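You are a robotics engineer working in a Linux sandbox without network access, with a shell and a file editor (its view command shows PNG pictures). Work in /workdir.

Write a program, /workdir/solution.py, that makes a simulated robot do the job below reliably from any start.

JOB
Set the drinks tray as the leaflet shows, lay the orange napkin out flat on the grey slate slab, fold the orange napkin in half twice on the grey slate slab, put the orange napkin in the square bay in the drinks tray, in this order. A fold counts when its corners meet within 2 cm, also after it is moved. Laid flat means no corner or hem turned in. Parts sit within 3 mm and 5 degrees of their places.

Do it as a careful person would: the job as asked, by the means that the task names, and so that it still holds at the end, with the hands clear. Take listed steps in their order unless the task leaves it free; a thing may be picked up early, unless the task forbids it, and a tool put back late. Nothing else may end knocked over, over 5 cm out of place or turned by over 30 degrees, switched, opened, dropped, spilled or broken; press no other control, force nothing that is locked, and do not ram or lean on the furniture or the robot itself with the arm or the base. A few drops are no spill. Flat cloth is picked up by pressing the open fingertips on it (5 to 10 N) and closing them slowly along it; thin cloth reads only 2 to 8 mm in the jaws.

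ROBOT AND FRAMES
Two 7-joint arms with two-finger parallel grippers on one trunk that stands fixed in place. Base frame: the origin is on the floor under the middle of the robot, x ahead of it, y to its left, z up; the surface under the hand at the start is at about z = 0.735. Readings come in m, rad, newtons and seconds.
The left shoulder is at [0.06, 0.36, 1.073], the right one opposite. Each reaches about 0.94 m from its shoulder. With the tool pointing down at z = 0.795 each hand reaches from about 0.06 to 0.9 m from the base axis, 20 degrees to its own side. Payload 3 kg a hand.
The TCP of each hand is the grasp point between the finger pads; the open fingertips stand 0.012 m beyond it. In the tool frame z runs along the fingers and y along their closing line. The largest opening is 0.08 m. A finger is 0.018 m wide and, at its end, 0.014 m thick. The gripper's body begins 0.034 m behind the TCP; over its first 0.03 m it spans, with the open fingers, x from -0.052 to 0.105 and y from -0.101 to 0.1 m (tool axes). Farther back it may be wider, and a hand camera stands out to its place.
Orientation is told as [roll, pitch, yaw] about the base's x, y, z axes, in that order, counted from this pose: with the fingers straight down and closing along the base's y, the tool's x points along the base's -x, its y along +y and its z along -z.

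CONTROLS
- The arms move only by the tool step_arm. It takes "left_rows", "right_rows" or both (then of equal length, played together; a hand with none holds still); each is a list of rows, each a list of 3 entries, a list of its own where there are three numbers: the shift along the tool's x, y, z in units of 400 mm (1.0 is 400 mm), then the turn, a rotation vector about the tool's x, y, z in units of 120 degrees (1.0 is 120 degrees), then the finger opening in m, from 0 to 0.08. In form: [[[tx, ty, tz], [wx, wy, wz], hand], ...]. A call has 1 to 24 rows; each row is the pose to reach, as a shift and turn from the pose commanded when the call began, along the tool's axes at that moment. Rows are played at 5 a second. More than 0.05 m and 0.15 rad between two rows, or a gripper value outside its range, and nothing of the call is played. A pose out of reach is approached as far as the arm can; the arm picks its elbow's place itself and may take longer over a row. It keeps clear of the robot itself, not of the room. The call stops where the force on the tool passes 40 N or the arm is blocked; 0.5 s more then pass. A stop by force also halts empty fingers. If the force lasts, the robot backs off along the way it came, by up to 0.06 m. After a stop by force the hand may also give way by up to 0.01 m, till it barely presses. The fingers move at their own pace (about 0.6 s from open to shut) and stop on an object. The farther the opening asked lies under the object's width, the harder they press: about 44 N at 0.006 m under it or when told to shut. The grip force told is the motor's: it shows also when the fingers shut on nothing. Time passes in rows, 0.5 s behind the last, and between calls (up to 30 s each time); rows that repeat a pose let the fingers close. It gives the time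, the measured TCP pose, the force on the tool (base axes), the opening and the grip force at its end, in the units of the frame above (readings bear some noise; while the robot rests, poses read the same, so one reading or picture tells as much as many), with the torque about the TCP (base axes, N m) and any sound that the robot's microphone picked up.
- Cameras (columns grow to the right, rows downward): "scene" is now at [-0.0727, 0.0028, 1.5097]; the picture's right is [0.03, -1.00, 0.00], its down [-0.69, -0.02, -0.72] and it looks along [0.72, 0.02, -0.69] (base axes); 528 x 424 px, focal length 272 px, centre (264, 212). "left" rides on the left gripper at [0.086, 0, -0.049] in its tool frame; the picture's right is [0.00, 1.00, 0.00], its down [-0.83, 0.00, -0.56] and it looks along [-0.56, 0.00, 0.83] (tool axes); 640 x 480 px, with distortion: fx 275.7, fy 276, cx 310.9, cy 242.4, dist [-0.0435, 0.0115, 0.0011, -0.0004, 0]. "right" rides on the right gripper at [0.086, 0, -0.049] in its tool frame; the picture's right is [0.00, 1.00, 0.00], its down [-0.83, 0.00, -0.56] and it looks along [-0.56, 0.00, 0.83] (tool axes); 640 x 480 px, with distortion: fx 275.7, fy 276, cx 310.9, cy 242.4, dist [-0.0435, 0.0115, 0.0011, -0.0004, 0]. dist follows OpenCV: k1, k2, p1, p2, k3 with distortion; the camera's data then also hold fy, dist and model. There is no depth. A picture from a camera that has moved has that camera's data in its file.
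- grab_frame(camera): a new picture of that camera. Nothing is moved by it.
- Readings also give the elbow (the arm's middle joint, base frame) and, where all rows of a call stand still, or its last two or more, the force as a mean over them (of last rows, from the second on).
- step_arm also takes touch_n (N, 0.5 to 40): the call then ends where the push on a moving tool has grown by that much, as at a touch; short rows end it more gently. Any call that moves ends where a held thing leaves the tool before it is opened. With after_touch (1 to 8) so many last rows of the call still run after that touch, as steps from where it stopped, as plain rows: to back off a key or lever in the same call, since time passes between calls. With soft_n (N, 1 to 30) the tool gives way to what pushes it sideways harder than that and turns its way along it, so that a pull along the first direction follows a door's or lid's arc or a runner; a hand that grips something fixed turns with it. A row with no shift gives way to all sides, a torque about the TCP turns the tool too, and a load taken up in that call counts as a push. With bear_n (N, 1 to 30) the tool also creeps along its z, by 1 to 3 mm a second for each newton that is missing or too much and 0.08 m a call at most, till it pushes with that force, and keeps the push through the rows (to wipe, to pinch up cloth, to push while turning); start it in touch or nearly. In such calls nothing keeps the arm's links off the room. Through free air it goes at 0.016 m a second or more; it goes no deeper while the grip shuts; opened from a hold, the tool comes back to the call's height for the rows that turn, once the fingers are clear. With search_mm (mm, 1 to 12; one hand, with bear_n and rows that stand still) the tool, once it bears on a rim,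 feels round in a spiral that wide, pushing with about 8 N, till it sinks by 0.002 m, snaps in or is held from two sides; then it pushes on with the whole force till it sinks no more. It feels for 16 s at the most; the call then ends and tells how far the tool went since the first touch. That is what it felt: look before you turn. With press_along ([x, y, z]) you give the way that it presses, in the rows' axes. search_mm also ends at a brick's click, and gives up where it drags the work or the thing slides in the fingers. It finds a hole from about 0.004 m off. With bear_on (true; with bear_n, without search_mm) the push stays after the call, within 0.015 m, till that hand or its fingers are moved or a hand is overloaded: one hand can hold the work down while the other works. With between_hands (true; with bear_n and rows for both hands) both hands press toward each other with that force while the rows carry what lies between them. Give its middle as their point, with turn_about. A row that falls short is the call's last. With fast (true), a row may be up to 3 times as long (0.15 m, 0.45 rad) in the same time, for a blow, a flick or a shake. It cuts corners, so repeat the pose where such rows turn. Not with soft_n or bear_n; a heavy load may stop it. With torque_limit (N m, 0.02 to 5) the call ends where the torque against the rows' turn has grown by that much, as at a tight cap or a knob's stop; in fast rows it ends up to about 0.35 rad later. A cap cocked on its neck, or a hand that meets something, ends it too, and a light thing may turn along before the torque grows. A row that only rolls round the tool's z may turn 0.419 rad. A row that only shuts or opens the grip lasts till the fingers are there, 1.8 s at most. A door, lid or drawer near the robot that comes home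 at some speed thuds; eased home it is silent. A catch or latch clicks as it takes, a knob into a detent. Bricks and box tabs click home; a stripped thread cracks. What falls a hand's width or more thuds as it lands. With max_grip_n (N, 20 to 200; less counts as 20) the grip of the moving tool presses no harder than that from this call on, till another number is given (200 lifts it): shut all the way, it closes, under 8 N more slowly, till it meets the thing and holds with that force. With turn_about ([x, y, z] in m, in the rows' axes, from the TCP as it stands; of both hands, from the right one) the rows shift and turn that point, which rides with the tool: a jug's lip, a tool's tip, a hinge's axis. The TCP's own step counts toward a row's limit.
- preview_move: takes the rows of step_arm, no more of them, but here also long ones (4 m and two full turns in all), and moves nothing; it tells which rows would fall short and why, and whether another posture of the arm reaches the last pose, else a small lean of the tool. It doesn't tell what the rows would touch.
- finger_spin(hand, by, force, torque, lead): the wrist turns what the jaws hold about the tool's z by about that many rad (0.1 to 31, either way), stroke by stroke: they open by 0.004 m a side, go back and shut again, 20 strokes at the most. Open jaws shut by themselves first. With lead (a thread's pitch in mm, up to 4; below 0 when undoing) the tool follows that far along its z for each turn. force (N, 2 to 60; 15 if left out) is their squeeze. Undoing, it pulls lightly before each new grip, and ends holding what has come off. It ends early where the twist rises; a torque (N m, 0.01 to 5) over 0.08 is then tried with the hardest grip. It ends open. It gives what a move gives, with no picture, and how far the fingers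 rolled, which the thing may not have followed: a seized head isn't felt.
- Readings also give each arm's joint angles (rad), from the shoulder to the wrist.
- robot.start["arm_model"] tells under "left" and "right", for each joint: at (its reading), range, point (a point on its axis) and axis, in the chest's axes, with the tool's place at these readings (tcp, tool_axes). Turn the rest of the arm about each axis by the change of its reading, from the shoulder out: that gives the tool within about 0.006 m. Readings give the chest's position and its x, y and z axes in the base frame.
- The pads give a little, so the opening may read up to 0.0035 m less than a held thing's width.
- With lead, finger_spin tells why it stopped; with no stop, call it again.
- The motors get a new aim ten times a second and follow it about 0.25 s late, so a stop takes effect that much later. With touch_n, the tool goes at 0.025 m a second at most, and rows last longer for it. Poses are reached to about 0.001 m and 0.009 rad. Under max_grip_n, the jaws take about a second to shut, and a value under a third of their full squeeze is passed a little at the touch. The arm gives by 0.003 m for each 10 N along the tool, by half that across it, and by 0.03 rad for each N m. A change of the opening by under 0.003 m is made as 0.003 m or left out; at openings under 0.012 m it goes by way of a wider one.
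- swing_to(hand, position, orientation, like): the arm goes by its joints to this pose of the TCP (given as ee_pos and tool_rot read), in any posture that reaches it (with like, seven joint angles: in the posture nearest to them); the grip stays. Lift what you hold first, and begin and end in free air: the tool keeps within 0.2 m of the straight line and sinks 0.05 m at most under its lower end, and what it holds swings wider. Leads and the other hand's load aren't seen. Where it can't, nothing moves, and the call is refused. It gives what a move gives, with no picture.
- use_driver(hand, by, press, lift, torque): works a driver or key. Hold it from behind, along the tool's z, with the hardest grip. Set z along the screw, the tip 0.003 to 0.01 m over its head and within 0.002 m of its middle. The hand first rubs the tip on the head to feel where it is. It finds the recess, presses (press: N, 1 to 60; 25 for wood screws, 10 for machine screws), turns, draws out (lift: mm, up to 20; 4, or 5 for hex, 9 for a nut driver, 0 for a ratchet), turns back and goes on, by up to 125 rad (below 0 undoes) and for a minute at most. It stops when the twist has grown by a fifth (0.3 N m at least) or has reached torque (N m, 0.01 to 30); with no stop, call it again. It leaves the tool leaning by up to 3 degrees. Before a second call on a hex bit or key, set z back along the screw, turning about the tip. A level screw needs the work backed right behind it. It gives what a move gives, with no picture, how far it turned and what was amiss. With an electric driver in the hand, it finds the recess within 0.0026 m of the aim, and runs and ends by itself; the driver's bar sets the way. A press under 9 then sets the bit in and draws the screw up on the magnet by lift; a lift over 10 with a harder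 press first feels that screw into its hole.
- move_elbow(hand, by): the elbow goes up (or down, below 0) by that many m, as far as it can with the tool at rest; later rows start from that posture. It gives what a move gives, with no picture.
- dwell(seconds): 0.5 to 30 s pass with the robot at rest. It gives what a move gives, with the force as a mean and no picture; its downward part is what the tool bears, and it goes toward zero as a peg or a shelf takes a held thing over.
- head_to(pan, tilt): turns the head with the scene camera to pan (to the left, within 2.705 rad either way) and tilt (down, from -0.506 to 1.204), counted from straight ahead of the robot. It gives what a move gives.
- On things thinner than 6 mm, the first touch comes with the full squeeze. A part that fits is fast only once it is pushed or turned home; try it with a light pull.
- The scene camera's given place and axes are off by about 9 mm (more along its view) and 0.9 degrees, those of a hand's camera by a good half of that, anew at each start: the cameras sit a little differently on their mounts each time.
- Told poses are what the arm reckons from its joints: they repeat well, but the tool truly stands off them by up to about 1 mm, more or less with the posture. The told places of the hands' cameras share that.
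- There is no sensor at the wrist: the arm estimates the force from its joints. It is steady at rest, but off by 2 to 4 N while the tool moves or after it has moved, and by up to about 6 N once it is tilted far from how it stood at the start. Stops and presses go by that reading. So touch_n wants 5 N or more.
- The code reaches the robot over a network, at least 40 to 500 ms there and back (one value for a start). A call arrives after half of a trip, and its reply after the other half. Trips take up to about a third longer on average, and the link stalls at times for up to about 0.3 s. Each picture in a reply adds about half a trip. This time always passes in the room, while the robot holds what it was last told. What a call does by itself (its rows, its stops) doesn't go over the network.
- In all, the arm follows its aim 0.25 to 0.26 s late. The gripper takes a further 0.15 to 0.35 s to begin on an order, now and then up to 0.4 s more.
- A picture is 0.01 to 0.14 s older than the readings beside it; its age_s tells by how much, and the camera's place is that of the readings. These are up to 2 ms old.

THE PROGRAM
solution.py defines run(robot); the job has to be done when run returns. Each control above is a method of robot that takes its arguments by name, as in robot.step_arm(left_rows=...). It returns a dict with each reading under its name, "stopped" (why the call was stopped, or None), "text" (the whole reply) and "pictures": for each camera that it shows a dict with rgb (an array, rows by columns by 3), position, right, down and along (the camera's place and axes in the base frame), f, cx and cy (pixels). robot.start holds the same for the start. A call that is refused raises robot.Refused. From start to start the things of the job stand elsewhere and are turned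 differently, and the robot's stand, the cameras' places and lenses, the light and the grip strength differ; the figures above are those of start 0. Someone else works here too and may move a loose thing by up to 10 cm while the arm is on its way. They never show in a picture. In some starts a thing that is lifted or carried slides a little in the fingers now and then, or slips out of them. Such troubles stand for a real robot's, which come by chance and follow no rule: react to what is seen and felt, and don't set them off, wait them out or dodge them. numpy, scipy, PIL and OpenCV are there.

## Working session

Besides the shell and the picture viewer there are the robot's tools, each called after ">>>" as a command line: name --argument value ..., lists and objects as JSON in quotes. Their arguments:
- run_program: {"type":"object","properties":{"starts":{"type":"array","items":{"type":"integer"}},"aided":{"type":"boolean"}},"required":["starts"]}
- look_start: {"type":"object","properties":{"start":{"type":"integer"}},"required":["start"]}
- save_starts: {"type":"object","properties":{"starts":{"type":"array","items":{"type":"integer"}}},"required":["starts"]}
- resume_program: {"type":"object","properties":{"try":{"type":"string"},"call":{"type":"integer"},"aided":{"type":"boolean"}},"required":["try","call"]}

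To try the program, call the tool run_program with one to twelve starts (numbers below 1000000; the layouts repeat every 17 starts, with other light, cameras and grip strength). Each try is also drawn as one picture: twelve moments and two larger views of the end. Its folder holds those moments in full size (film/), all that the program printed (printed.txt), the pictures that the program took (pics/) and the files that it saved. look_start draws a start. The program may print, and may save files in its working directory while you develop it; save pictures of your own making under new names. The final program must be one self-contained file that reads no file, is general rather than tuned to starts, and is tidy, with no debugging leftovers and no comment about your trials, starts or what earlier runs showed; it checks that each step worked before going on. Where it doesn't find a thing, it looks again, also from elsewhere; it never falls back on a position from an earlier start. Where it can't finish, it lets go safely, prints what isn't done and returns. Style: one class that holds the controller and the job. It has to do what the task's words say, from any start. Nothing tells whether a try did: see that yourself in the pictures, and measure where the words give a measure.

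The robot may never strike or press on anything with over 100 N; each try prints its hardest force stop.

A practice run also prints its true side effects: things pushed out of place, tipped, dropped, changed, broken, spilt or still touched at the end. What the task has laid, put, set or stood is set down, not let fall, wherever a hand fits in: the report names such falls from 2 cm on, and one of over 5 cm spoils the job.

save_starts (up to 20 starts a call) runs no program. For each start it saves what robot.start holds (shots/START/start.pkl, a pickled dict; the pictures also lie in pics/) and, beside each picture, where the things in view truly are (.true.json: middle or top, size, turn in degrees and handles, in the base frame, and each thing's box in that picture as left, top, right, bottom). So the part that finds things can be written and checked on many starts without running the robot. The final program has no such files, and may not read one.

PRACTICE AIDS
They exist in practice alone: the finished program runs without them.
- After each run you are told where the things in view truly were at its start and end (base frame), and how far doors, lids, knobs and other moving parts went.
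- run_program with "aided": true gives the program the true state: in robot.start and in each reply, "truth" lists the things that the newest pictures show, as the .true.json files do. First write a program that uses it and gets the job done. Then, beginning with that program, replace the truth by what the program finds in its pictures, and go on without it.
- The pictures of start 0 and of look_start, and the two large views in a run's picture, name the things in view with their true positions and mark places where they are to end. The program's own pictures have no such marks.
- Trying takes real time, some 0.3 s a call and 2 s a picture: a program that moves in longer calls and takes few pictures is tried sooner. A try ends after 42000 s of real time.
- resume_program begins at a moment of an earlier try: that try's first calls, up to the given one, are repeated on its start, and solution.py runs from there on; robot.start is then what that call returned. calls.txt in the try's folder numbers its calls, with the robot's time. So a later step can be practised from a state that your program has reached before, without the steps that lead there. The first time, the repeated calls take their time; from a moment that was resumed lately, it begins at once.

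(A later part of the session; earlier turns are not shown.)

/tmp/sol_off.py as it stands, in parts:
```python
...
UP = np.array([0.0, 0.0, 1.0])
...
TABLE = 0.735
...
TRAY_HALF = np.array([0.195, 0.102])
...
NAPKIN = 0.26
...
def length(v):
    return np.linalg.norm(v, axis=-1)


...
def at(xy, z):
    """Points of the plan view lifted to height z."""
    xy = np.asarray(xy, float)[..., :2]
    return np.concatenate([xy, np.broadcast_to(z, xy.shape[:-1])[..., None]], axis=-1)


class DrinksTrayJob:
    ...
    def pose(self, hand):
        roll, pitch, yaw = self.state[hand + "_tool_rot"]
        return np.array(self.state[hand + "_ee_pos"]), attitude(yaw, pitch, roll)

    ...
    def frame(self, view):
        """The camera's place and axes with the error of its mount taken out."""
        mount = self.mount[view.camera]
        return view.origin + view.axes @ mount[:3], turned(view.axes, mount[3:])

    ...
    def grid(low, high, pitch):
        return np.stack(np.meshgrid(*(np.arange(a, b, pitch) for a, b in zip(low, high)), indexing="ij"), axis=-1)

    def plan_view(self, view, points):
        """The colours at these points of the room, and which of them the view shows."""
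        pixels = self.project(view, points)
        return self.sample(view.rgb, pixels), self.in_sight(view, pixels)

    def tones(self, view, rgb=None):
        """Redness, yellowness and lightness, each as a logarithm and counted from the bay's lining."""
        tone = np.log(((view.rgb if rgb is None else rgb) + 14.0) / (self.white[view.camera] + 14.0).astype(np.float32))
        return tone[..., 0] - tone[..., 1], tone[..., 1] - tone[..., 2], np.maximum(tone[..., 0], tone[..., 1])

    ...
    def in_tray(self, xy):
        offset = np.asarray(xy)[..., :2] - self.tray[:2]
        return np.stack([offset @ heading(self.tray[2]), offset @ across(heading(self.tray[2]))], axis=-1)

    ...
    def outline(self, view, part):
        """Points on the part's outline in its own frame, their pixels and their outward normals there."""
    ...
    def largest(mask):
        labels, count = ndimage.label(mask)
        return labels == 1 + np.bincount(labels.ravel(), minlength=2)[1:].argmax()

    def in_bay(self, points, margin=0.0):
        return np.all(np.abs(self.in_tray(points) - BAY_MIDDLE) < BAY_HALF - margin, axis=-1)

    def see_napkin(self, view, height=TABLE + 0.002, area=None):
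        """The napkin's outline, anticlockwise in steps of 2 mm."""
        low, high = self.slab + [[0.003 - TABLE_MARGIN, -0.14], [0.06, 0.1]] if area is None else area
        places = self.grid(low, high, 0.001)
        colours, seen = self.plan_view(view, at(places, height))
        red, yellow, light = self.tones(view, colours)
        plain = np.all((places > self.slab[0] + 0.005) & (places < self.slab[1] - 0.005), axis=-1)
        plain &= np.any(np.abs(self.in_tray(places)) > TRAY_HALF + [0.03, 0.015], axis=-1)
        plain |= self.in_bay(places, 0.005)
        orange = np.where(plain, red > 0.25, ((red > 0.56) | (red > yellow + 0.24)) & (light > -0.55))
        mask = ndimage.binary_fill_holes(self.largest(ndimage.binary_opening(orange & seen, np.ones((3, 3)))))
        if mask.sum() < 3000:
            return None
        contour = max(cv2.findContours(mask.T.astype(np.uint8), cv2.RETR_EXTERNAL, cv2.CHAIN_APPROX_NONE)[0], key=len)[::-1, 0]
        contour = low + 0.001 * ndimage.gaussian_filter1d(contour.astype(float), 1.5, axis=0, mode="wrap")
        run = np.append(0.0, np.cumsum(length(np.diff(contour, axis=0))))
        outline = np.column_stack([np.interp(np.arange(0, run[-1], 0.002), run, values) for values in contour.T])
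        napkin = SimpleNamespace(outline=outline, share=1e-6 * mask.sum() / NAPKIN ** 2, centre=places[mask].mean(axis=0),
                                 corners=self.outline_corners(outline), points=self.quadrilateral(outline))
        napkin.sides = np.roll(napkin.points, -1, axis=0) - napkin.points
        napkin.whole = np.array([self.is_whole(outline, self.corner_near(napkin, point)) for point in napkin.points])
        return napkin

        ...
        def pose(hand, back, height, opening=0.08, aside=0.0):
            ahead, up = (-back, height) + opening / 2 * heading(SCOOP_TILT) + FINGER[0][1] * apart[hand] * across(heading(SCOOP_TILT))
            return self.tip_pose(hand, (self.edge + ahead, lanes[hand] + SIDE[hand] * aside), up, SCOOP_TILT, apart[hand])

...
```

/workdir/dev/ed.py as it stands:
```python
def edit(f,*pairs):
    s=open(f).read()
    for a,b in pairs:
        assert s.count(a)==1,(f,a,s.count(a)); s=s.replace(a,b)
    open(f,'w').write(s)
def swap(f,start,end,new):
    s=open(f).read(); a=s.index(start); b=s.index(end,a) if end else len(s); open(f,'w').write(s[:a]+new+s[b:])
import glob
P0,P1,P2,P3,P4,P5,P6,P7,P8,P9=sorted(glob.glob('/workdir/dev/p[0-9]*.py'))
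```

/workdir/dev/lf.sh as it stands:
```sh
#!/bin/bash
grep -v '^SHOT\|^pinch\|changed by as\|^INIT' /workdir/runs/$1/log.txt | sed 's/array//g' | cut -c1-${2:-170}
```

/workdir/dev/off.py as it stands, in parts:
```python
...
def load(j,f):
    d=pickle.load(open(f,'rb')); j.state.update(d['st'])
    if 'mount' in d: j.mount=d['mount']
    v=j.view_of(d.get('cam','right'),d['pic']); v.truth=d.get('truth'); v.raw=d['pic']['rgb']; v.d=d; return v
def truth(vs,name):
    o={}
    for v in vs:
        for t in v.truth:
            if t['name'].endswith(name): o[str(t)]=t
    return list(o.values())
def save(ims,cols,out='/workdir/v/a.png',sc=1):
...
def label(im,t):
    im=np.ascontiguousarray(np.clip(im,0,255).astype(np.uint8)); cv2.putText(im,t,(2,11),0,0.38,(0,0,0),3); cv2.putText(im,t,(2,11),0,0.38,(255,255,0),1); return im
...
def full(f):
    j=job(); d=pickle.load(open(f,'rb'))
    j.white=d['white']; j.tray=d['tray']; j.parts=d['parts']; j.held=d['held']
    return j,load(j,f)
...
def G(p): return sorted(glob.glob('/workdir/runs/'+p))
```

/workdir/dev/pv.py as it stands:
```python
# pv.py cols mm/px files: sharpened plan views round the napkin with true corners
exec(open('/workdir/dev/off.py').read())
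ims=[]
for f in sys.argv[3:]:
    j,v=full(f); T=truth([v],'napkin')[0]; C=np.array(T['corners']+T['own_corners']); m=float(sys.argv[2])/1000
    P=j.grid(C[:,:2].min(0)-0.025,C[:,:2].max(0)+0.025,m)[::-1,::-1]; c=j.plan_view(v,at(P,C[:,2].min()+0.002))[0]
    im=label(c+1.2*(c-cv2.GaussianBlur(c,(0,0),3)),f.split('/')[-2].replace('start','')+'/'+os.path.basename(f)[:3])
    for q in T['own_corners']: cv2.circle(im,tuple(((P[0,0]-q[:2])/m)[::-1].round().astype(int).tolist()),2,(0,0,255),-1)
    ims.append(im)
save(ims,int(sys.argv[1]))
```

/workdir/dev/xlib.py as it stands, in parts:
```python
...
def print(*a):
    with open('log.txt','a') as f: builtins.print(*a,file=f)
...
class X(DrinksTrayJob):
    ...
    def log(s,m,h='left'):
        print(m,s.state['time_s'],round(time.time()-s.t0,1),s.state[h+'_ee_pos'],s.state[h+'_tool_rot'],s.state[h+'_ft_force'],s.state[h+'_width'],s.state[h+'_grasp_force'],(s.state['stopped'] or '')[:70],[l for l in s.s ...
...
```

View /workdir/v/a.png

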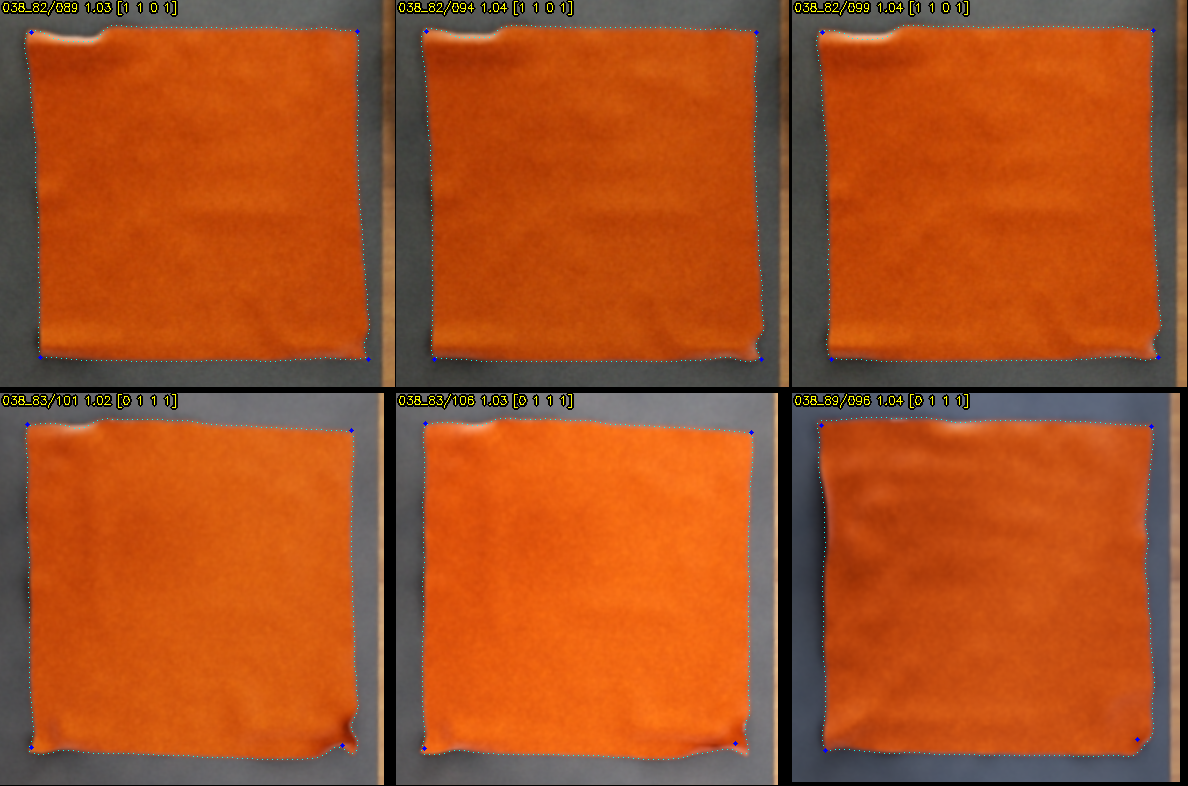

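```bash
cd /workdir && cat > dev/t_glare.py <<'EOF'
exec(open('/workdir/dev/off.py').read())
for f,y in (('038_start82/089top.pkl',.39),('038_start82/099top.pkl',.39),('038_start83/101top.pkl',.385),('038_start89/096top.pkl',.315)):
    f='/workdir/runs/'+f; j,v=full(f)
    P=np.array([(x,y) for x in np.arange(.816,.845,.002)]); c=j.plan_view(v,at(P,TABLE+.002))[0]
    for t in j.tones(v,c): print(np.round(t,2))
    print()
# slab's own tones over all runs
for r in G('03[578]_start*'):
    fs=sorted(glob.glob(r+'/*top.pkl'))
    if not fs or not os.path.exists(r+'/state.pk'): continue
    j,v=full(fs[0]); j.__dict__.update({k:x for k,x in pickle.load(open(r+'/state.pk','rb')).items() if k in('slab','stage')})
    P=j.grid(j.slab[0]+.008,j.slab[1]-.008,.002); c,seen=j.plan_view(v,at(P,TABLE+.002)); red,yel,light=j.tones(v,c)
    ok=seen&np.any(np.abs(j.in_tray(P))>TRAY_HALF+[.03,.015],axis=-1)&~ndimage.binary_dilation(red>.25,iterations=3)
    print(r[-7:],'red',np.round(np.percentile(red[ok],[50,99.9]),2),'yel',np.round(np.percentile(yel[ok],[50,99.9]),2),'light',np.round(np.percentile(light[ok],[50,99.9]),2),'nap light',np.round(np.median(light[red>.4]),2))
EOF
python3 dev/t_glare.py | cut -c1-160
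```

```text
[ 0.94  0.86  0.61  0.36  0.21  0.12  0.06 -0.02 -0.05 -0.05 -0.06 -0.07 -0.06 -0.07 -0.08]
[ 1.15  0.98  0.5   0.19  0.03 -0.05 -0.09 -0.15 -0.16 -0.17 -0.17 -0.16 -0.16 -0.16 -0.13]
[-0.08 -0.06  0.04  0.15  0.18 -0.   -0.51 -0.77 -0.72 -0.68 -0.66 -0.65 -0.65 -0.64 -0.63]

[ 0.94  0.89  0.76  0.55  0.34  0.21  0.16  0.12 -0.   -0.04 -0.05 -0.06 -0.06 -0.06 -0.06]
[ 1.22  1.27  0.89  0.48  0.21  0.05 -0.02 -0.1  -0.16 -0.17 -0.15 -0.15 -0.16 -0.15 -0.14]
[-0.06 -0.04  0.04  0.14  0.21  0.22 -0.01 -0.52 -0.75 -0.72 -0.68 -0.63 -0.61 -0.62 -0.59]

[ 0.78  0.77  0.74  0.66  0.54  0.4   0.27  0.18  0.07 -0.04 -0.08 -0.07 -0.07 -0.06 -0.06]
[ 1.21  1.25  1.12  0.84  0.54  0.31  0.15  0.06 -0.03 -0.1  -0.1  -0.1  -0.1  -0.11 -0.12]
[-0.13 -0.12 -0.11 -0.09 -0.06 -0.05 -0.06 -0.26 -0.7  -0.81 -0.78 -0.76 -0.74 -0.74 -0.75]

[ 0.87  0.86  0.81  0.75  0.66  0.56  0.47  0.39  0.29  0.12 -0.03 -0.08 -0.09 -0.09 -0.09]
[ 1.07  1.07  1.03  0.92  0.74  0.55  0.39  0.24  0.09 -0.08 -0.17 -0.18 -0.18 -0.18 -0.18]
[-0.11 -0.09 -0.05 -0.01  0.04  0.07  0.1   0.05 -0.15 -0.54 -0.7  -0.67 -0.65 -0.64 -0.63]

start51 red [-0.05  0.02] yel [-0.09 -0.03] light [-0.56 -0.45] nap light -0.11
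start53 red [-0.07 -0.02] yel [-0.11 -0.08] light [-0.78 -0.59] nap light -0.13
start57 red [-0.06 -0.01] yel [-0.1  -0.05] light [-0.68 -0.56] nap light -0.17
start60 red [-0.07 -0.03] yel [-0.12 -0.09] light [-0.61 -0.49] nap light -0.16
start63 red [-0.04  0.06] yel [-0.1  -0.01] light [-0.41 -0.14] nap light 0.11
start65 red [-0.05  0.02] yel [-0.16 -0.1 ] light [-0.7  -0.52] nap light -0.06
start66 red [-0.1  -0.04] yel [-0.14 -0.09] light [-0.57 -0.41] nap light -0.09
start67 red [-0.04  0.  ] yel [-0.1  -0.05] light [-0.7  -0.55] nap light -0.1
start68 red [-0.05  0.02] yel [-0.1  -0.05] light [-0.69 -0.55] nap light -0.15
start70 red [-0.02  0.02] yel [-0.08 -0.05] light [-0.74 -0.51] nap light -0.12
start74 red [-0.08 -0.05] yel [-0.12 -0.1 ] light [-0.62 -0.5 ] nap light -0.19
start80 red [-0.06 -0.03] yel [-0.1  -0.05] light [-0.62 -0.43] nap light -0.02
start81 red [-0.06 -0.03] yel [-0.08 -0.03] light [-0.87 -0.7 ] nap light -0.24
start82 red [-0.06  0.01] yel [-0.15 -0.08] light [-0.73 -0.52] nap light -0.12
start83 red [-0.06 -0.01] yel [-0.1  -0.05] light [-0.6  -0.47] nap light -0.12
start84 red [-0.08 -0.03] yel [-0.16 -0.12] light [-0.68 -0.52] nap light -0.07
start85 red [-0.05  0.01] yel [-0.09 -0.03] light [-0.69 -0.52] nap light -0.2
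start86 red [-0.06 -0.02] yel [-0.1  -0.06] light [-0.65 -0.44] nap light -0.0
start87 red [-0.04  0.  ] yel [-0.06 -0.01] light [-0.79 -0.61] nap light -0.12
start88 red [-0.07 -0.02] yel [-0.12 -0.04] light [-0.6  -0.43] nap light -0.24
start89 red [-0.09 -0.03] yel [-0.16 -0.13] light [-0.74 -0.53] nap light -0.11
start90 red [-0.08 -0.03] yel [-0.14 -0.1 ] light [-0.83 -0.59] nap light -0.22
start91 red [-0.02  0.02] yel [-0.08 -0.04] light [-0.66 -0.51] nap light -0.19
start92 red [-0.06  0.01] yel [-0.13 -0.1 ] light [-0.66 -0.44] nap light -0.06
start93 red [-0.06 -0.02] yel [-0.11 -0.06] light [-0.63 -0.48] nap light -0.03
```

```bash
cd /workdir && cat > /tmp/h.py <<'EOF'
exec(open('/workdir/dev/off.py').read())
ims=[]
for r in G('038_start*'):
    L=open(r+'/log.txt').read().split('\n'); last=None
    for l in L:
        if l.startswith('DO'): last=l.split()[1]
        if l.startswith('SHOT') and ' hang ' in l and last=='lay_out':
            f=glob.glob(r+'/%03d*.pkl'%int(l.split()[1]))[0]; j,v=full(f)
            a,b=j.pose('left')[0],j.pose('right')[0]
            U,W=np.meshgrid(np.linspace(-.2,1.2,150),np.linspace(0.03,-.32,150))
            P=a+U[...,None]*(b-a)+W[...,None]*UP
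            ims.append(label(j.plan_view(v,P)[0],r[-2:]+'/'+l.split()[1]))
save(ims,7)
EOF
python3 /tmp/h.py
```

```text
(no output)
```

View /workdir/v/a.png

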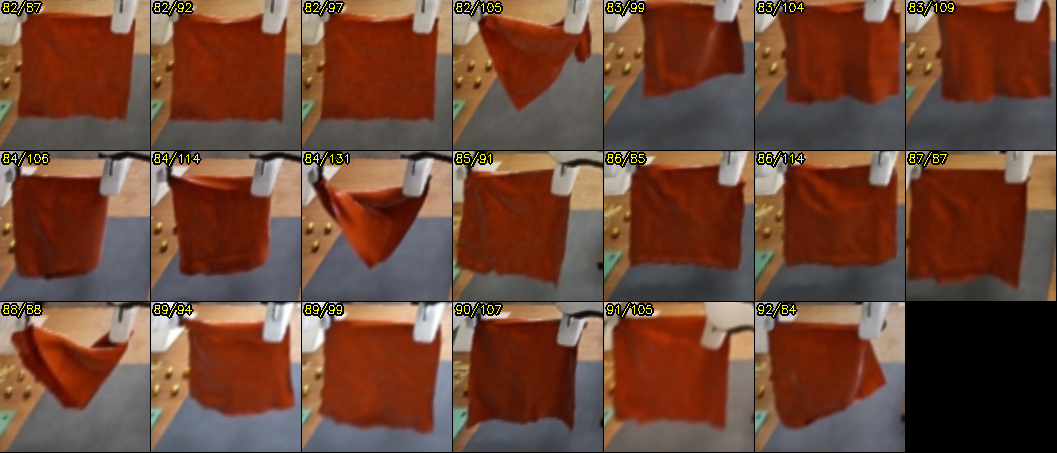

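```bash
cd /workdir && cat > dev/t_hang.py <<'EOF'
exec(open('/workdir/dev/off.py').read())
for r in G(sys.argv[1]+'_start*'):
    L=open(r+'/log.txt').read().split('\n'); last=None
    for i,l in enumerate(L):
        if l.startswith('DO'): last=l.split()[1]
        if l.startswith('SHOT') and ' hang ' in l and last=='lay_out':
            f=glob.glob(r+'/%03d*.pkl'%int(l.split()[1]))[0]; j,v=full(f)
            a,b=j.pose('left')[0],j.pose('right')[0]
            yz=j.grid((b[1]-.05,b[2]-.3),(a[1]+.05,b[2]),.004)
            P=np.insert(yz,0,b[0],axis=-1)
            red,yel,light=j.tones(v,j.plan_view(v,P)[0])
            nxt=[x for x in L[i:] if x.startswith('SHOT') and ' top ' in x][:2]
            print(r[-2:]+'/'+l.split()[1],*['%.2f'%(j.largest(m).sum()*16e-6/NAPKIN**2) for m in (red>.45,red>.56,red>.7)],'red %.2f'%np.median(red[red>.5]),'->',*[x.split()[5] for x in nxt if 'open' in x],end=' | ')
    print()
EOF
python3 dev/t_hang.py '03[578]' | cut -c1-250
```

```text
51/130 0.76 0.74 0.69 red 0.97 -> 0.13 0.75 | 51/158 0.77 0.74 0.70 red 0.94 -> 0.1 0.68 | 51/163 0.86 0.84 0.80 red 0.95 -> 0.08 0.71 | 51/168 0.87 0.85 0.81 red 0.97 -> 0.08 0.7 | 51/180 0.71 0.68 0.64 red 0.98 -> 0.11 0.66 | 51/185 0.86 0.83 0.80 

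53/98 0.81 0.79 0.75 red 0.91 -> 0.09 0.75 | 
57/93 0.74 0.72 0.67 red 0.91 -> 0.11 0.58 | 57/122 0.81 0.79 0.75 red 0.90 -> 0.11 0.49 | 57/131 0.81 0.78 0.74 red 0.90 -> 0.1 0.28 | 

60/110 0.78 0.76 0.73 red 0.92 -> 0.09 0.69 | 
63/87 0.70 0.68 0.65 red 1.01 -> 0.1 0.72 | 63/92 0.82 0.79 0.76 red 0.99 -> 0.07 0.71 | 

65/98 0.87 0.85 0.83 red 0.97 -> 0.08 0.79 | 65/107 0.89 0.87 0.84 red 0.97 -> 0.09 0.77 | 65/116 0.90 0.88 0.86 red 0.97 -> 0.07 0.78 | 65/126 0.89 0.87 0.84 red 0.98 -> 0.09 0.78 | 
66/85 0.67 0.65 0.60 red 0.94 -> 0.13 0.61 | 66/94 0.87 0.84 0.79 red 0.89 -> 0.07 0.78 | 66/103 0.86 0.82 0.78 red 0.89 -> 0.07 0.74 | 66/112 0.82 0.80 0.75 red 0.89 -> 0.09 0.72 | 
67/134 0.75 0.73 0.70 red 0.96 -> 0.1 0.74 | 67/144 0.84 0.82 0.78 red 0.93 -> 0.09 0.8 | 67/153 0.89 0.87 0.84 red 0.93 -> 0.07 0.76 | 67/162 0.89 0.87 0.83 red 0.92 -> 0.07 0.76 | 
68/89 0.79 0.76 0.72 red 0.90 -> 0.09 0.8 | 68/94 0.88 0.85 0.81 red 0.90 -> 0.08 0.79 | 68/99 0.87 0.85 0.81 red 0.90 -> 0.08 0.8 | 68/114 0.70 0.67 0.64 red 0.91 -> 0.08 0.66 | 68/124 0.80 0.77 0.74 red 0.90 -> 0.09 0.76 | 68/134 0.82 0.79 0.75 red
70/88 0.77 0.75 0.73 red 0.98 -> 0.09 0.77 | 70/97 0.77 0.75 0.72 red 0.97 -> 0.05 0.76 | 70/106 0.79 0.77 0.74 red 0.97 -> 0.07 0.74 | 70/115 0.82 0.80 0.77 red 0.97 -> 0.05 0.76 | 
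74/103 0.49 0.47 0.41 red 0.90 -> 0.13 0.38 | 74/110 0.55 0.53 0.34 red 0.87 -> 0.13 0.58 | 74/119 0.56 0.54 0.48 red 0.92 -> 0.12 0.58 | 74/129 0.82 0.80 0.76 red 0.86 -> 0.07 0.74 | 74/138 0.82 0.79 0.75 red 0.86 -> 0.08 0.72 | 74/147 0.81 0.79 0.7
80/85 0.72 0.70 0.67 red 0.95 -> 0.09 0.74 | 80/95 0.80 0.77 0.74 red 0.92 -> 0.08 0.74 | 80/104 0.83 0.81 0.78 red 0.93 -> 0.07 0.76 | 80/113 0.85 0.82 0.79 red 0.93 -> 0.06 0.75 | 
81/88 0.78 0.76 0.73 red 0.98 -> 0.12 0.78 | 81/97 0.88 0.86 0.84 red 0.97 -> 0.05 0.77 | 81/106 0.88 0.86 0.84 red 0.96 -> 0.05 0.77 | 81/115 0.89 0.87 0.85 red 0.96 -> 0.05 0.79 | 
82/87 0.86 0.85 0.81 red 0.96 -> 0.08 0.75 | 82/92 0.88 0.85 0.83 red 0.97 -> 0.09 0.78 | 82/97 0.88 0.86 0.83 red 0.97 -> 0.09 0.78 | 82/105 0.48 0.46 0.44 red 0.95 -> 0.17 0.54 | 
83/99 0.50 0.49 0.46 red 0.88 -> 0.13 0.69 | 83/104 0.70 0.69 0.66 red 0.93 -> 0.08 0.72 | 83/109 0.67 0.66 0.62 red 0.94 -> 0.08 0.71 | 
84/106 0.67 0.65 0.62 red 0.97 -> 0.1 0.61 | 84/114 0.66 0.64 0.61 red 0.99 -> 0.12 0.57 | 84/131 0.40 0.38 0.36 red 0.99 -> 0.24 0.36 | 
85/91 0.81 0.79 0.75 red 0.91 -> 0.1 0.79 | 
86/85 0.81 0.78 0.76 red 0.93 -> 0.09 0.76 | 86/114 0.81 0.79 0.75 red 0.92 -> 0.08 0.75 | 
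87/87 0.91 0.89 0.86 red 0.97 -> 0.07 0.75 | 
88/88 0.42 0.40 0.37 red 1.01 -> 0.2 0.5 | 
89/94 0.65 0.63 0.58 red 0.88 -> 0.1 0.62 | 89/99 0.85 0.82 0.79 red 0.88 -> 0.08 0.79 | 
90/107 0.76 0.74 0.71 red 0.93 -> 0.09 0.75 | 
91/105 0.89 0.85 0.82 red 0.99 -> 0.09 0.71 | 
92/84 0.70 0.68 0.64 red 0.90 -> 0.11 0.72 | 
```

```bash
cd /workdir && python3 - <<'EOF'
exec(open('dev/ed.py').read())
edit(P7,("""        plain |= self.in_bay(places, 0.005)
        orange = np.where(plain, red > 0.25, ((red > 0.56) | (red > yellow + 0.24)) & (light > -0.55))
""","""        shining = plain & (red > 0.08) & (light > -0.1)
        plain |= self.in_bay(places, 0.005)
        orange = shining | np.where(plain, red > 0.25, ((red > 0.56) | (red > yellow + 0.24)) & (light > -0.55))
"""))
EOF
cat > dev/t_ends.py <<'EOF'
exec(open('/workdir/dev/off.py').read())
for r in G(sys.argv[1]+'_start*'):
    L=open(r+'/log.txt').read().split('\n')
    for i,l in enumerate(L):
        if l.startswith('NOTE [0.') and len(l.split('[')[1].split(']')[0].split())==2:
            n=[x for x in L[:i] if x.startswith('SHOT')][-1].split()[1]
            f=glob.glob(r+'/%03d*.pkl'%int(n))[0]; j,v=full(f); j.__dict__.update({k:x for k,x in pickle.load(open(r+'/state.pk','rb')).items() if k in('slab','stage')})
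            N=j.see_napkin(v); C=np.array(truth([v],'napkin')[0]['own_corners']); C=C[C[:,0]<.53]
            o=[]
            for a,b in ((.008,.016),(.008,.045),(.037,.045)):
                e=N.outline[(N.outline[:,0]>j.edge+a)&(N.outline[:,0]<j.edge+b),1]; o.append('R%+d L%+d w%d'%(1e3*(e.min()-C[:,1].min()),1e3*(e.max()-C[:,1].max()),1e3*np.ptp(e)))
            print(r[-2:]+'/'+n,' | '.join(o))
EOF
python3 dev/t_ends.py 038
```

```text
83/112 R-12 L+3 w261 | R-13 L+4 w263 | R-13 L+4 w263
83/122 R-121 L+3 w127 | R-124 L+7 w133 | R-124 L+7 w133
83/130 R+1 L+129 w137 | R+0 L+129 w139 | R+0 L+129 w139
85/94 R+2 L+1 w258 | R+2 L+5 w262 | R+2 L+5 w262
85/104 R-121 L+0 w131 | R-124 L+2 w136 | R-124 L+2 w136
85/113 R+2 L+124 w135 | R+1 L+126 w138 | R+1 L+126 w138
86/88 R-5 L+0 w262 | R-5 L+2 w264 | R-5 L+2 w264
86/98 R-123 L-14 w110 | R-130 L-2 w128 | R-130 L-2 w128
86/117 R-6 L-1 w259 | R-7 L+0 w261 | R-7 L+0 w261
86/127 R-118 L+1 w124 | R-123 L+1 w130 | R-123 L+1 w130
86/135 R-6 L+122 w144 | R-6 L+122 w144 | R-6 L+119 w141
87/90 R-8 L+0 w261 | R-8 L+3 w264 | R-7 L+3 w263
87/99 R-121 L+1 w128 | R-124 L+2 w132 | R-124 L+2 w132
87/107 R-2 L+125 w136 | R-3 L+125 w137 | R-3 L+123 w136
89/102 R-8 L+0 w263 | R-9 L+1 w265 | R-9 L+1 w265
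89/112 R-125 L+2 w131 | R-126 L+2 w132 | R-126 L+2 w132
89/120 R+0 L+128 w144 | R-1 L+128 w144 | R+0 L+126 w142
90/110 R-1 L+0 w262 | R-1 L+1 w263 | R-1 L+0 w263
90/120 R-124 L+3 w131 | R-125 L+6 w135 | R-124 L+6 w134
90/129 R-4 L+123 w131 | R-6 L+126 w136 | R-6 L+126 w136
91/108 R+0 L+0 w263 | R+0 L+2 w267 | R+0 L+2 w267
91/118 R-120 L+1 w127 | R-123 L+3 w133 | R-123 L+3 w133
91/127 R-1 L+124 w142 | R-2 L+124 w143 | R-2 L+122 w141
92/87 R-1 L+0 w260 | R-1 L+1 w262 | R-1 L+1 w262
92/97 R-120 L+1 w128 | R-124 L+3 w133 | R-124 L+3 w133
92/105 R+2 L+124 w138 | R+1 L+124 w139 | R+1 L+123 w138
```

```bash
cd /workdir && grep -n "head_to" dev/p*.py | cut -c1-200; grep -n -A12 "^SHOT 98 " runs/038_start86/log.txt | cut -c1-220; awk '/^SHOT 99 /,/^SHOT 102/' runs/038_start86/log.txt | cut -c1-220
```

```text
224:SHOT 98 top 714.1 open 0.5 top 0.747 [[490, 297, 6], [753, 294, 11], [752, 299, 5], [489, 296, 5]] sides [  2. 263.   8. 263.]
225-NAP 0.47 [1 1 1 0] [242 131 236 109]
226-C 98 [[490, 297, 6], [753, 294, 11], [752, 299, 5], [489, 296, 5]] top 12 open 0.5 gaps [  2   8 262 263 263 264]
227-NOTE [0.487 0.493] 0.510499999999999
228-SWING left True [0.48 0.32 0.96] True [-1.65  0.94  1.78  2.52 -1.03  1.18 -0.75] [ 0. -0.  0.] None
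229-SWING left True [0.48 0.32 0.9 ] True [-1.79  1.    1.48  2.76 -2.16  0.62 -0.18] [-1. -0.  0.] None
230-SWING right True [0.48 0.13 0.96] True [-0.01  0.72  1.06  1.74 -0.7   1.1  -0.3 ] [-0.  1.  0.] None
231-SWING right True [0.48 0.13 0.9 ] True [-0.04  0.69  0.98  2.05 -1.79  0.7   0.51] [ 1. -0. -0.] None
232-SHOT 99 study 738.7 open 0.49 top 0.76 [[501, 295, 25], [750, 292, 11], [749, 297, 5], [496, 295, 21]] sides [  6. 249.   8. 254.]
233-REL shut left 2.4 [[23, 5, 22], [23, -1, 22]]
234-REL shut right 2.4 []
235-SHOT 100 mid 744.2 open 0.3 top 0.856 [[558, 288, 117], [670, 302, 11], [669, 307, 5], [550, 288, 118]] sides [  8. 155.   8. 165.]
236-SHOT 101 mid 744.2 open 0.3 top 0.856 [[558, 287, 117], [670, 302, 11], [669, 307, 5], [550, 288, 118]] sides [  8. 155.   8. 165.]
SHOT 99 study 738.7 open 0.49 top 0.76 [[501, 295, 25], [750, 292, 11], [749, 297, 5], [496, 295, 21]] sides [  6. 249.   8. 254.]
REL shut left 2.4 [[23, 5, 22], [23, -1, 22]]
REL shut right 2.4 []
SHOT 100 mid 744.2 open 0.3 top 0.856 [[558, 288, 117], [670, 302, 11], [669, 307, 5], [550, 288, 118]] sides [  8. 155.   8. 165.]
SHOT 101 mid 744.2 open 0.3 top 0.856 [[558, 287, 117], [670, 302, 11], [669, 307, 5], [550, 288, 118]] sides [  8. 155.   8. 165.]
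REL apex left 2.4 [[22, 8, 21], [23, 0, 22]]
REL apex right 2.4 []
MISHAP the left hand did not get to its place ['f', 'fold', 'go', 'check_arrival'] 749.0
SWING right True [ 0.38 -0.56  1.03] True [-0.59 -0.48  0.03  2.66  0.02  0.96 -0.8 ] [0. 1. 0.] None
SWING left True [0.38 0.56 1.03] True [-0.59 -0.48  0.03  2.66  0.02  0.96 -0.8 ] [ 0. -0. -0.] None
SHOT 102 top 784.9 open 0.26 top 0.752 [[684, 301, 3], [678, 303, 3], [675, 307, 3], [681, 301, 5]] sides [4. 6. 5. 9.]
```

```bash
cd /workdir; for s in 83 85 86 87 89 90 91 92; do echo "== $s"; grep -E "^REL (down|shut) (left|right)|^DO (fold|stow)" runs/038_start$s/log.txt | sed 's/REL //; s/, / /g' | cut -c1-110 | tr '\n' ';'; echo; done; cat dev/t_off.py | head -40; grep -n "def find_tray" -A22 dev/p*.py | grep -i -n "head" | cut -c1-200
```

```text
== 83
DO fold 111 820.3;shut left 1.9 [[8 0 25]];shut right 1.7 [[-3 0 13]];down left 1.9 [[8 -1 23] [8 30 -8]];down right 1.7 [[10 23 -6] [-4 0 13]];DO fold 121 959.3;shut left 2.4 [[1 0 20] [3 -1 20]];shut right 2.4 [];down left 2.2 [[14 20 -7] [9 23 2] [2 0 20] [4 0 21]];down right 2.4 [];DO stow 128 1063.8;shut left 4.1 [[-44 -9 13] [-42 2 20] [-33 2 25] [-34 3 25]];
== 85
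DO fold 93 671.3;shut left 2.2 [[0 0 18]];shut right 1.7 [[8 0 19]];down left 2.0 [[0 1 19] [8 36 -7]];down right 1.7 [[8 30 -8] [8 0 19]];DO fold 103 815.3;shut left 2.2 [[-8 0 18] [4 -1 22]];shut right 2.2 [];down left 2.2 [[13 23 -7] [11 25 -7] [-8 1 16] [4 -1 22]];down right 2.2 [];DO stow 110 919.2;shut right 3.6 [[45 -11 17] [44 -7 21] [33 3 25] [39 4 25]];
== 86
DO fold 87 558.8;shut left 1.6 [[8 0 25]];shut right 1.6 [[-3 0 20]];down left 1.6 [[8 0 24] [7 26 0]];down right 1.6 [[-2 1 22] [2 19 8]];DO fold 97 697.1;shut left 2.4 [[23 5 22] [23 -1 22]];shut right 2.4 [];DO fold 116 1084.1;shut left 1.6 [[9 0 22]];shut right 2.0 [[0 0 6]];down left 1.6 [[9 0 22] [2 28 4]];down right 1.6 [[-1 0 7] [6 23 7]];DO fold 126 1225.3;shut left 2.0 [[-24 8 28] [-13 8 26]];shut right 2.4 [];down left 1.6 [[-11 9 28] [2 29 9] [11 42 -2] [-14 7 26]];down right 2.4 [];DO stow 133 1321.5;shut left 4.0 [[-21 0 34] [-27 5 17] [-35 -6 22] [-27 0 27]];
== 87
DO fold 89 682.5;shut left 1.7 [[6 0 21]];shut right 1.7 [[-7 0 19]];down left 1.7 [[6 0 21] [8 29 -8]];down right 1.7 [[-6 -1 18] [-1 29 1]];DO fold 98 804.9;shut left 2.7 [[-5 -1 29] [-1 0 28]];shut right 2.3 [];down left 2.3 [[-5 0 29] [7 29 3] [6 32 -6] [-1 0 29]];down right 2.3 [];DO stow 105 902.1;shut right 3.6 [[34 -1 22] [41 -5 17] [38 -9 13] [35 1 20]];
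== 89
DO fold 101 812.9;shut left 1.8 [[7 0 23]];shut right 1.8 [[-8 1 9]];down left 1.8 [[7 0 21] [10 26 -4]];down right 1.8 [[7 27 -5] [-8 1 9]];DO fold 111 951.8;shut left 2.5 [[-18 2 17] [4 0 22]];shut right 2.2 [];down left 2.5 [[-18 1 15] [4 1 22] [16 35 -7] [11 23 -6]];down right 2.2 [];DO stow 118 1051.9;shut left 3.2 [[-29 2 24] [-31 2 23] [-41 -13 16] [-35 -10 8]];
== 90
DO fold 109 772.4;shut left 1.8 [[8 0 22]];shut right 1.8 [[-3 1 21]];down left 1.8 [[8 0 23] [10 28 -8]];down right 1.8 [[-3 0 21] [9 24 -15]];DO fold 119 913.1;shut left 2.3 [[-1 0 25] [2 0 23]];shut right 2.3 [];down left 2.3 [[-1 0 24] [11 24 -6] [12 21 -6] [3 -1 24]];down right 2.3 [];DO stow 126 1018.0;shut right 4.6 [[35 -1 22] [38 -7 17] [38 -9 14] [36 7 22]];
== 91
DO fold 107 788.3;shut left 1.9 [[8 0 24]];shut right 2.2 [[10 -1 5]];down left 1.9 [[7 -1 24] [4 32 -6]];down right 2.0 [[10 0 4] [10 21 -8]];DO fold 117 928.8;shut left 2.6 [[-14 1 28] [-3 0 25]];shut right 2.4 [];down left 2.4 [[-13 0 28] [25 20 -4] [7 34 -7] [-3 0 26]];down right 2.4 [];DO stow 124 1034.2;shut right 3.6 [[28 -2 27] [43 -7 9] [24 -2 19] [29 1 27]];
== 92
DO fold 86 582.5;shut left 1.8 [[8 0 27]];shut right 1.8 [[2 0 23]];down left 2.0 [[8 -1 26] [9 32 -3]];down right 1.8 [[5 27 -7] [2 1 24]];DO fold 96 728.9;shut left 2.2 [[-3 0 24] [3 -1 25]];shut right 2.2 [];down left 2.2 [[14 20 -6] [16 24 -5] [-3 0 23] [3 -1 24]];down right 2.2 [];DO stow 103 837.5;shut left 3.2 [[-41 -11 18] [-44 -11 23] [-30 3 30] [-34 3 27]];
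# layer offsets after fold 1 (top-bottom; left,right) and fold 2 (layers 2,3,4 - layer 1)
import glob,re,json,sys,numpy as np
R1=[];R2=[]
for f in sorted(sum((glob.glob(f'/workdir/runs/{r}*/log.txt') for r in sys.argv[1:]),[])):
    prev=None; down=False; o=''
    for l in open(f):
        down|=l.startswith('REL down')
        if not l.startswith('C '): continue
        C=np.array(json.loads(l[l.index('[['):l.index(']]')+2])); op=float(l.split('open')[1].split()[0])
        if down and op>0.4:
            k=np.argsort(prev[:,0]); nr,nl=sorted(k[:2],key=lambda i:prev[i,1]); fr,fl=sorted(k[2:],key=lambda i:prev[i,1])
            r=np.r_[C[nl]-C[fl],C[nr]-C[fr]]; R1.append(r); o=f'{f.split("/")[-2]} L{r[:3]} R{r[3:]}'
        elif down and o:
            r=np.r_[C[nr]-C[fr],C[nl]-C[fr],C[fl]-C[fr]]; R2.append(r); print(re.sub(' +',' ',f'{o} | 2{r[:3]} 3{r[3:6]} 4{r[6:]}'),l.split()[-1][:-1]); o=''
        down=False; prev=C
np.set_printoptions(precision=0,suppress=True)
print(np.mean(R1,0),np.std(R1,0)); print(np.mean(R2,0),np.std(R2,0))
2:dev/p6_tray.py-36-        """The pictures of a tour that shows the tray; the head looks for it anew if a tour does not."""
```

```bash
cd /workdir && cat > dev/t_close.py <<'EOF'
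exec(open('/workdir/dev/off.py').read())
ims=[]
for f in G(sys.argv[1]+'_start*/*close.pkl'):
    j,v=full(f); T=truth([v],'napkin')[0]
    if (T['lies_open']<.4)!=(sys.argv[2]=='2'): continue
    C=np.array(T['own_corners']); C=C[length(C[:,:2]-j.frame(v)[0][:2])<.1]; c=C[:,:2].mean(0); m=.0003
    P=j.grid(c-(.055,.055),c+(.025,.025),m)[::-1,::-1]; im=j.plan_view(v,at(P,TABLE+.006))[0]
    im=label(im+1.5*(im-cv2.GaussianBlur(im,(0,0),5)),f.split('/')[-2][-3:]+'/'+os.path.basename(f)[:3]+' %d'%(1e3*length(C[:,None]-C[None]).max()))
    o=j.frame(v)[0]
    for q in C:
        q=o+(q-o)*(TABLE+.006-o[2])/(q[2]-o[2]); cv2.circle(im,tuple(((P[0,0]-q[:2])/m)[::-1].round().astype(int).tolist()),2,(0,0,255),-1)
    ims.append(im)
save(ims,4)
EOF
python3 dev/t_close.py 038 2
```

```text
(no output)
```

View /workdir/v/a.png

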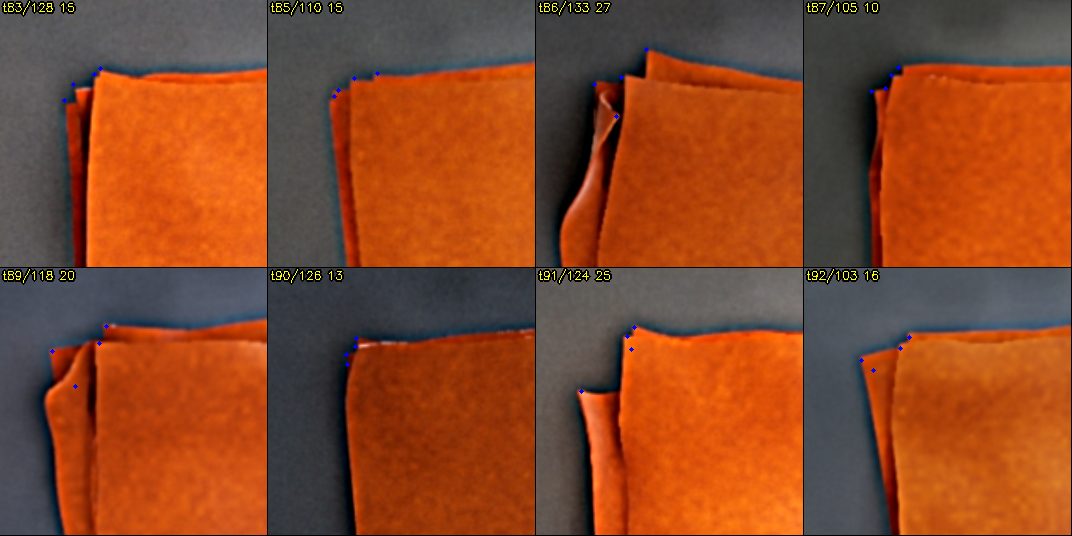

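```bash
cd /workdir && python3 dev/t_off.py 038; for s in 91 92 89; do echo == $s; awk '/^DO fold/{f=1} /^DO stow/{f=0} f' runs/038_start$s/log.txt | grep -E "^SHOT" | grep -v close | awk '{$1="";$4="";$5="";$7="";$8=""; print}' | sed 's/ sides.*//; s/, / /g' | cut -c1-110; done
```

```text
038_start83 L[-2 -3 5] R[-2 4 8] | 2[ 3 -3 8] 3[ 8 -11 7] 4[ 6 -9 8] 15
038_start85 L[-9 -7 0] R[-2 -4 0] | 2[ 2 -1 0] 3[ 6 -13 5] 4[ 4 -6 6] 15
038_start86 L[-5 7 1] R[-8 14 12] | 2[-11 -6 11] 3[ 11 -16 -2] 4[ 2 -8 1] 27
038_start87 L[-5 2 0] R[2 7 8] | 2[-2 4 5] 3[ 5 -4 5] 4[ 2 -2 8] 11
038_start89 L[-3 -1 6] R[-7 8 1] | 2[-11 -7 0] 3[ 6 -16 7] 4[ 1 -14 6] 20
038_start90 L[-3 -1 1] R[-1 -3 2] | 2[3 0 1] 3[ 7 -3 5] 4[ 3 -3 13] 14
038_start91 L[-6 5 2] R[-3 3 12] | 2[-14 14 10] 3[ 6 -1 3] 4[3 1 5] 26
038_start92 L[-7 0 7] R[ 3 -3 1] | 2[3 4 1] 3[ 10 -11 1] 4[ 6 -8 3] 17
[-4.  0.  3. -3.  3.  6.] [3. 4. 3. 3. 6. 4.]
[-3.  1.  4.  7. -9.  4.  3. -6.  6.] [7. 6. 4. 2. 6. 3. 2. 4. 3.]
== 91
 108 top   0.97   [[492 493 -6] [502 229 -13] [759 237 5] [756 496 2]]
 109 study   0.95   [[495 488 24] [506 232 8] [743 227 1] [753 491 1]]
 110 mid   0.56   [[553 490 123] [551 233 102] [669 226 5] [686 487 2]]
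 111 mid   0.56   [[553 491 123] [551 234 102] [669 226 5] [686 487 2]]
 112 study   0.49   [[657 493 32] [647 226 14] [670 228 6] [689 488 2]]
 113 top   0.49   [[683 493 3] [666 230 16] [669 227 4] [689 488 1]]
 116 top   0.49   [[565 463 3] [823 413 17] [828 415 5] [570 469 1]]
 117 top   0.49   [[557 361 3] [817 356 16] [821 359 4] [561 368 1]]
 118 top   0.5   [[485 354 -3] [749 365 17] [752 368 5] [489 360 -4]]
 119 study   0.47   [[491 337 30] [732 370 16] [744 369 4] [493 348 26]]
 120 mid   0.28   [[552 338 126] [658 379 17] [670 377 5] [551 348 123]]
 121 mid   0.28   [[551 338 126] [658 379 17] [670 377 5] [551 348 124]]
 122 study   0.24   [[650 359 40] [668 394 4] [683 376 3] [649 369 37]]
 123 top   0.26   [[690 374 5] [670 389 12] [684 375 2] [687 376 7]]
== 92
 87 top   0.94   [[754 165 1] [492 152 3] [499 412 -16] [750 423 6]]
 88 study   0.95   [[751 163 1] [496 156 24] [494 407 26] [747 422 6]]
 89 mid   0.54   [[678 169 1] [551 158 123] [552 408 125] [671 426 6]]
 90 mid   0.54   [[678 169 1] [551 158 123] [552 408 125] [671 426 6]]
 91 study   0.48   [[678 169 1] [652 164 32] [646 425 35] [679 427 6]]
 92 top   0.5   [[678 169 1] [681 166 2] [672 428 11] [679 428 4]]
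 95 top   0.49   [[819 352 1] [822 355 1] [561 358 11] [560 365 4]]
 96 top   0.49   [[819 283 1] [822 286 1] [566 296 11] [565 304 4]]
 97 top   0.51   [[752 290 1] [754 294 1] [490 281 8] [489 287 2]]
 98 study   0.49   [[747 290 1] [749 294 1] [495 275 25] [494 281 25]]
 99 mid   0.29   [[665 308 1] [667 312 1] [549 274 123] [549 280 123]]
 100 mid   0.29   [[665 308 1] [667 312 1] [550 274 123] [549 280 123]]
 101 study   0.26   [[672 308 1] [675 311 2] [653 293 32] [652 299 32]]
 102 top   0.26   [[672 308 1] [675 312 2] [682 297 2] [678 300 4]]
== 89
 102 top   0.96   [[501 424 -14] [753 427 7] [756 164 2] [496 169 6]]
 103 study   0.97   [[495 419 23] [749 426 8] [749 161 2] [500 179 16]]
 104 mid   0.58   [[553 425 122] [681 432 6] [681 168 2] [551 186 110]]
 105 mid   0.58   [[553 425 122] [681 432 6] [681 168 2] [551 186 110]]
 106 study   0.51   [[657 428 30] [683 431 5] [682 168 3] [656 180 20]]
 107 top   0.51   [[680 430 11] [683 431 5] [682 168 1] [675 176 2]]
 110 top   0.5   [[559 376 11] [557 380 5] [821 373 1] [813 367 2]]
 111 top   0.49   [[559 291 11] [557 295 5] [817 303 1] [809 296 2]]
 112 top   0.5   [[491 294 11] [489 298 1] [755 300 1] [747 294 2]]
 113 study   0.48   [[497 271 22] [494 293 23] [748 301 2] [736 297 2]]
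 114 mid   0.29   [[551 269 117] [551 291 120] [666 322 2] [654 316 2]]
 115 mid   0.29   [[551 269 117] [551 291 120] [666 322 2] [654 316 2]]
 116 study   0.27   [[651 293 27] [648 315 31] [680 328 1] [669 321 2]]
 117 top   0.27   [[684 312 8] [679 314 7] [678 328 1] [667 321 1]]
```

```bash
cd /workdir && python3 dev/pv.py 4 0.8 runs/038_start91/{113,118,123}top.pkl runs/038_start91/107top.pkl runs/038_start92/{092,097,102,086}top.pkl
```

```text
(no output)
```

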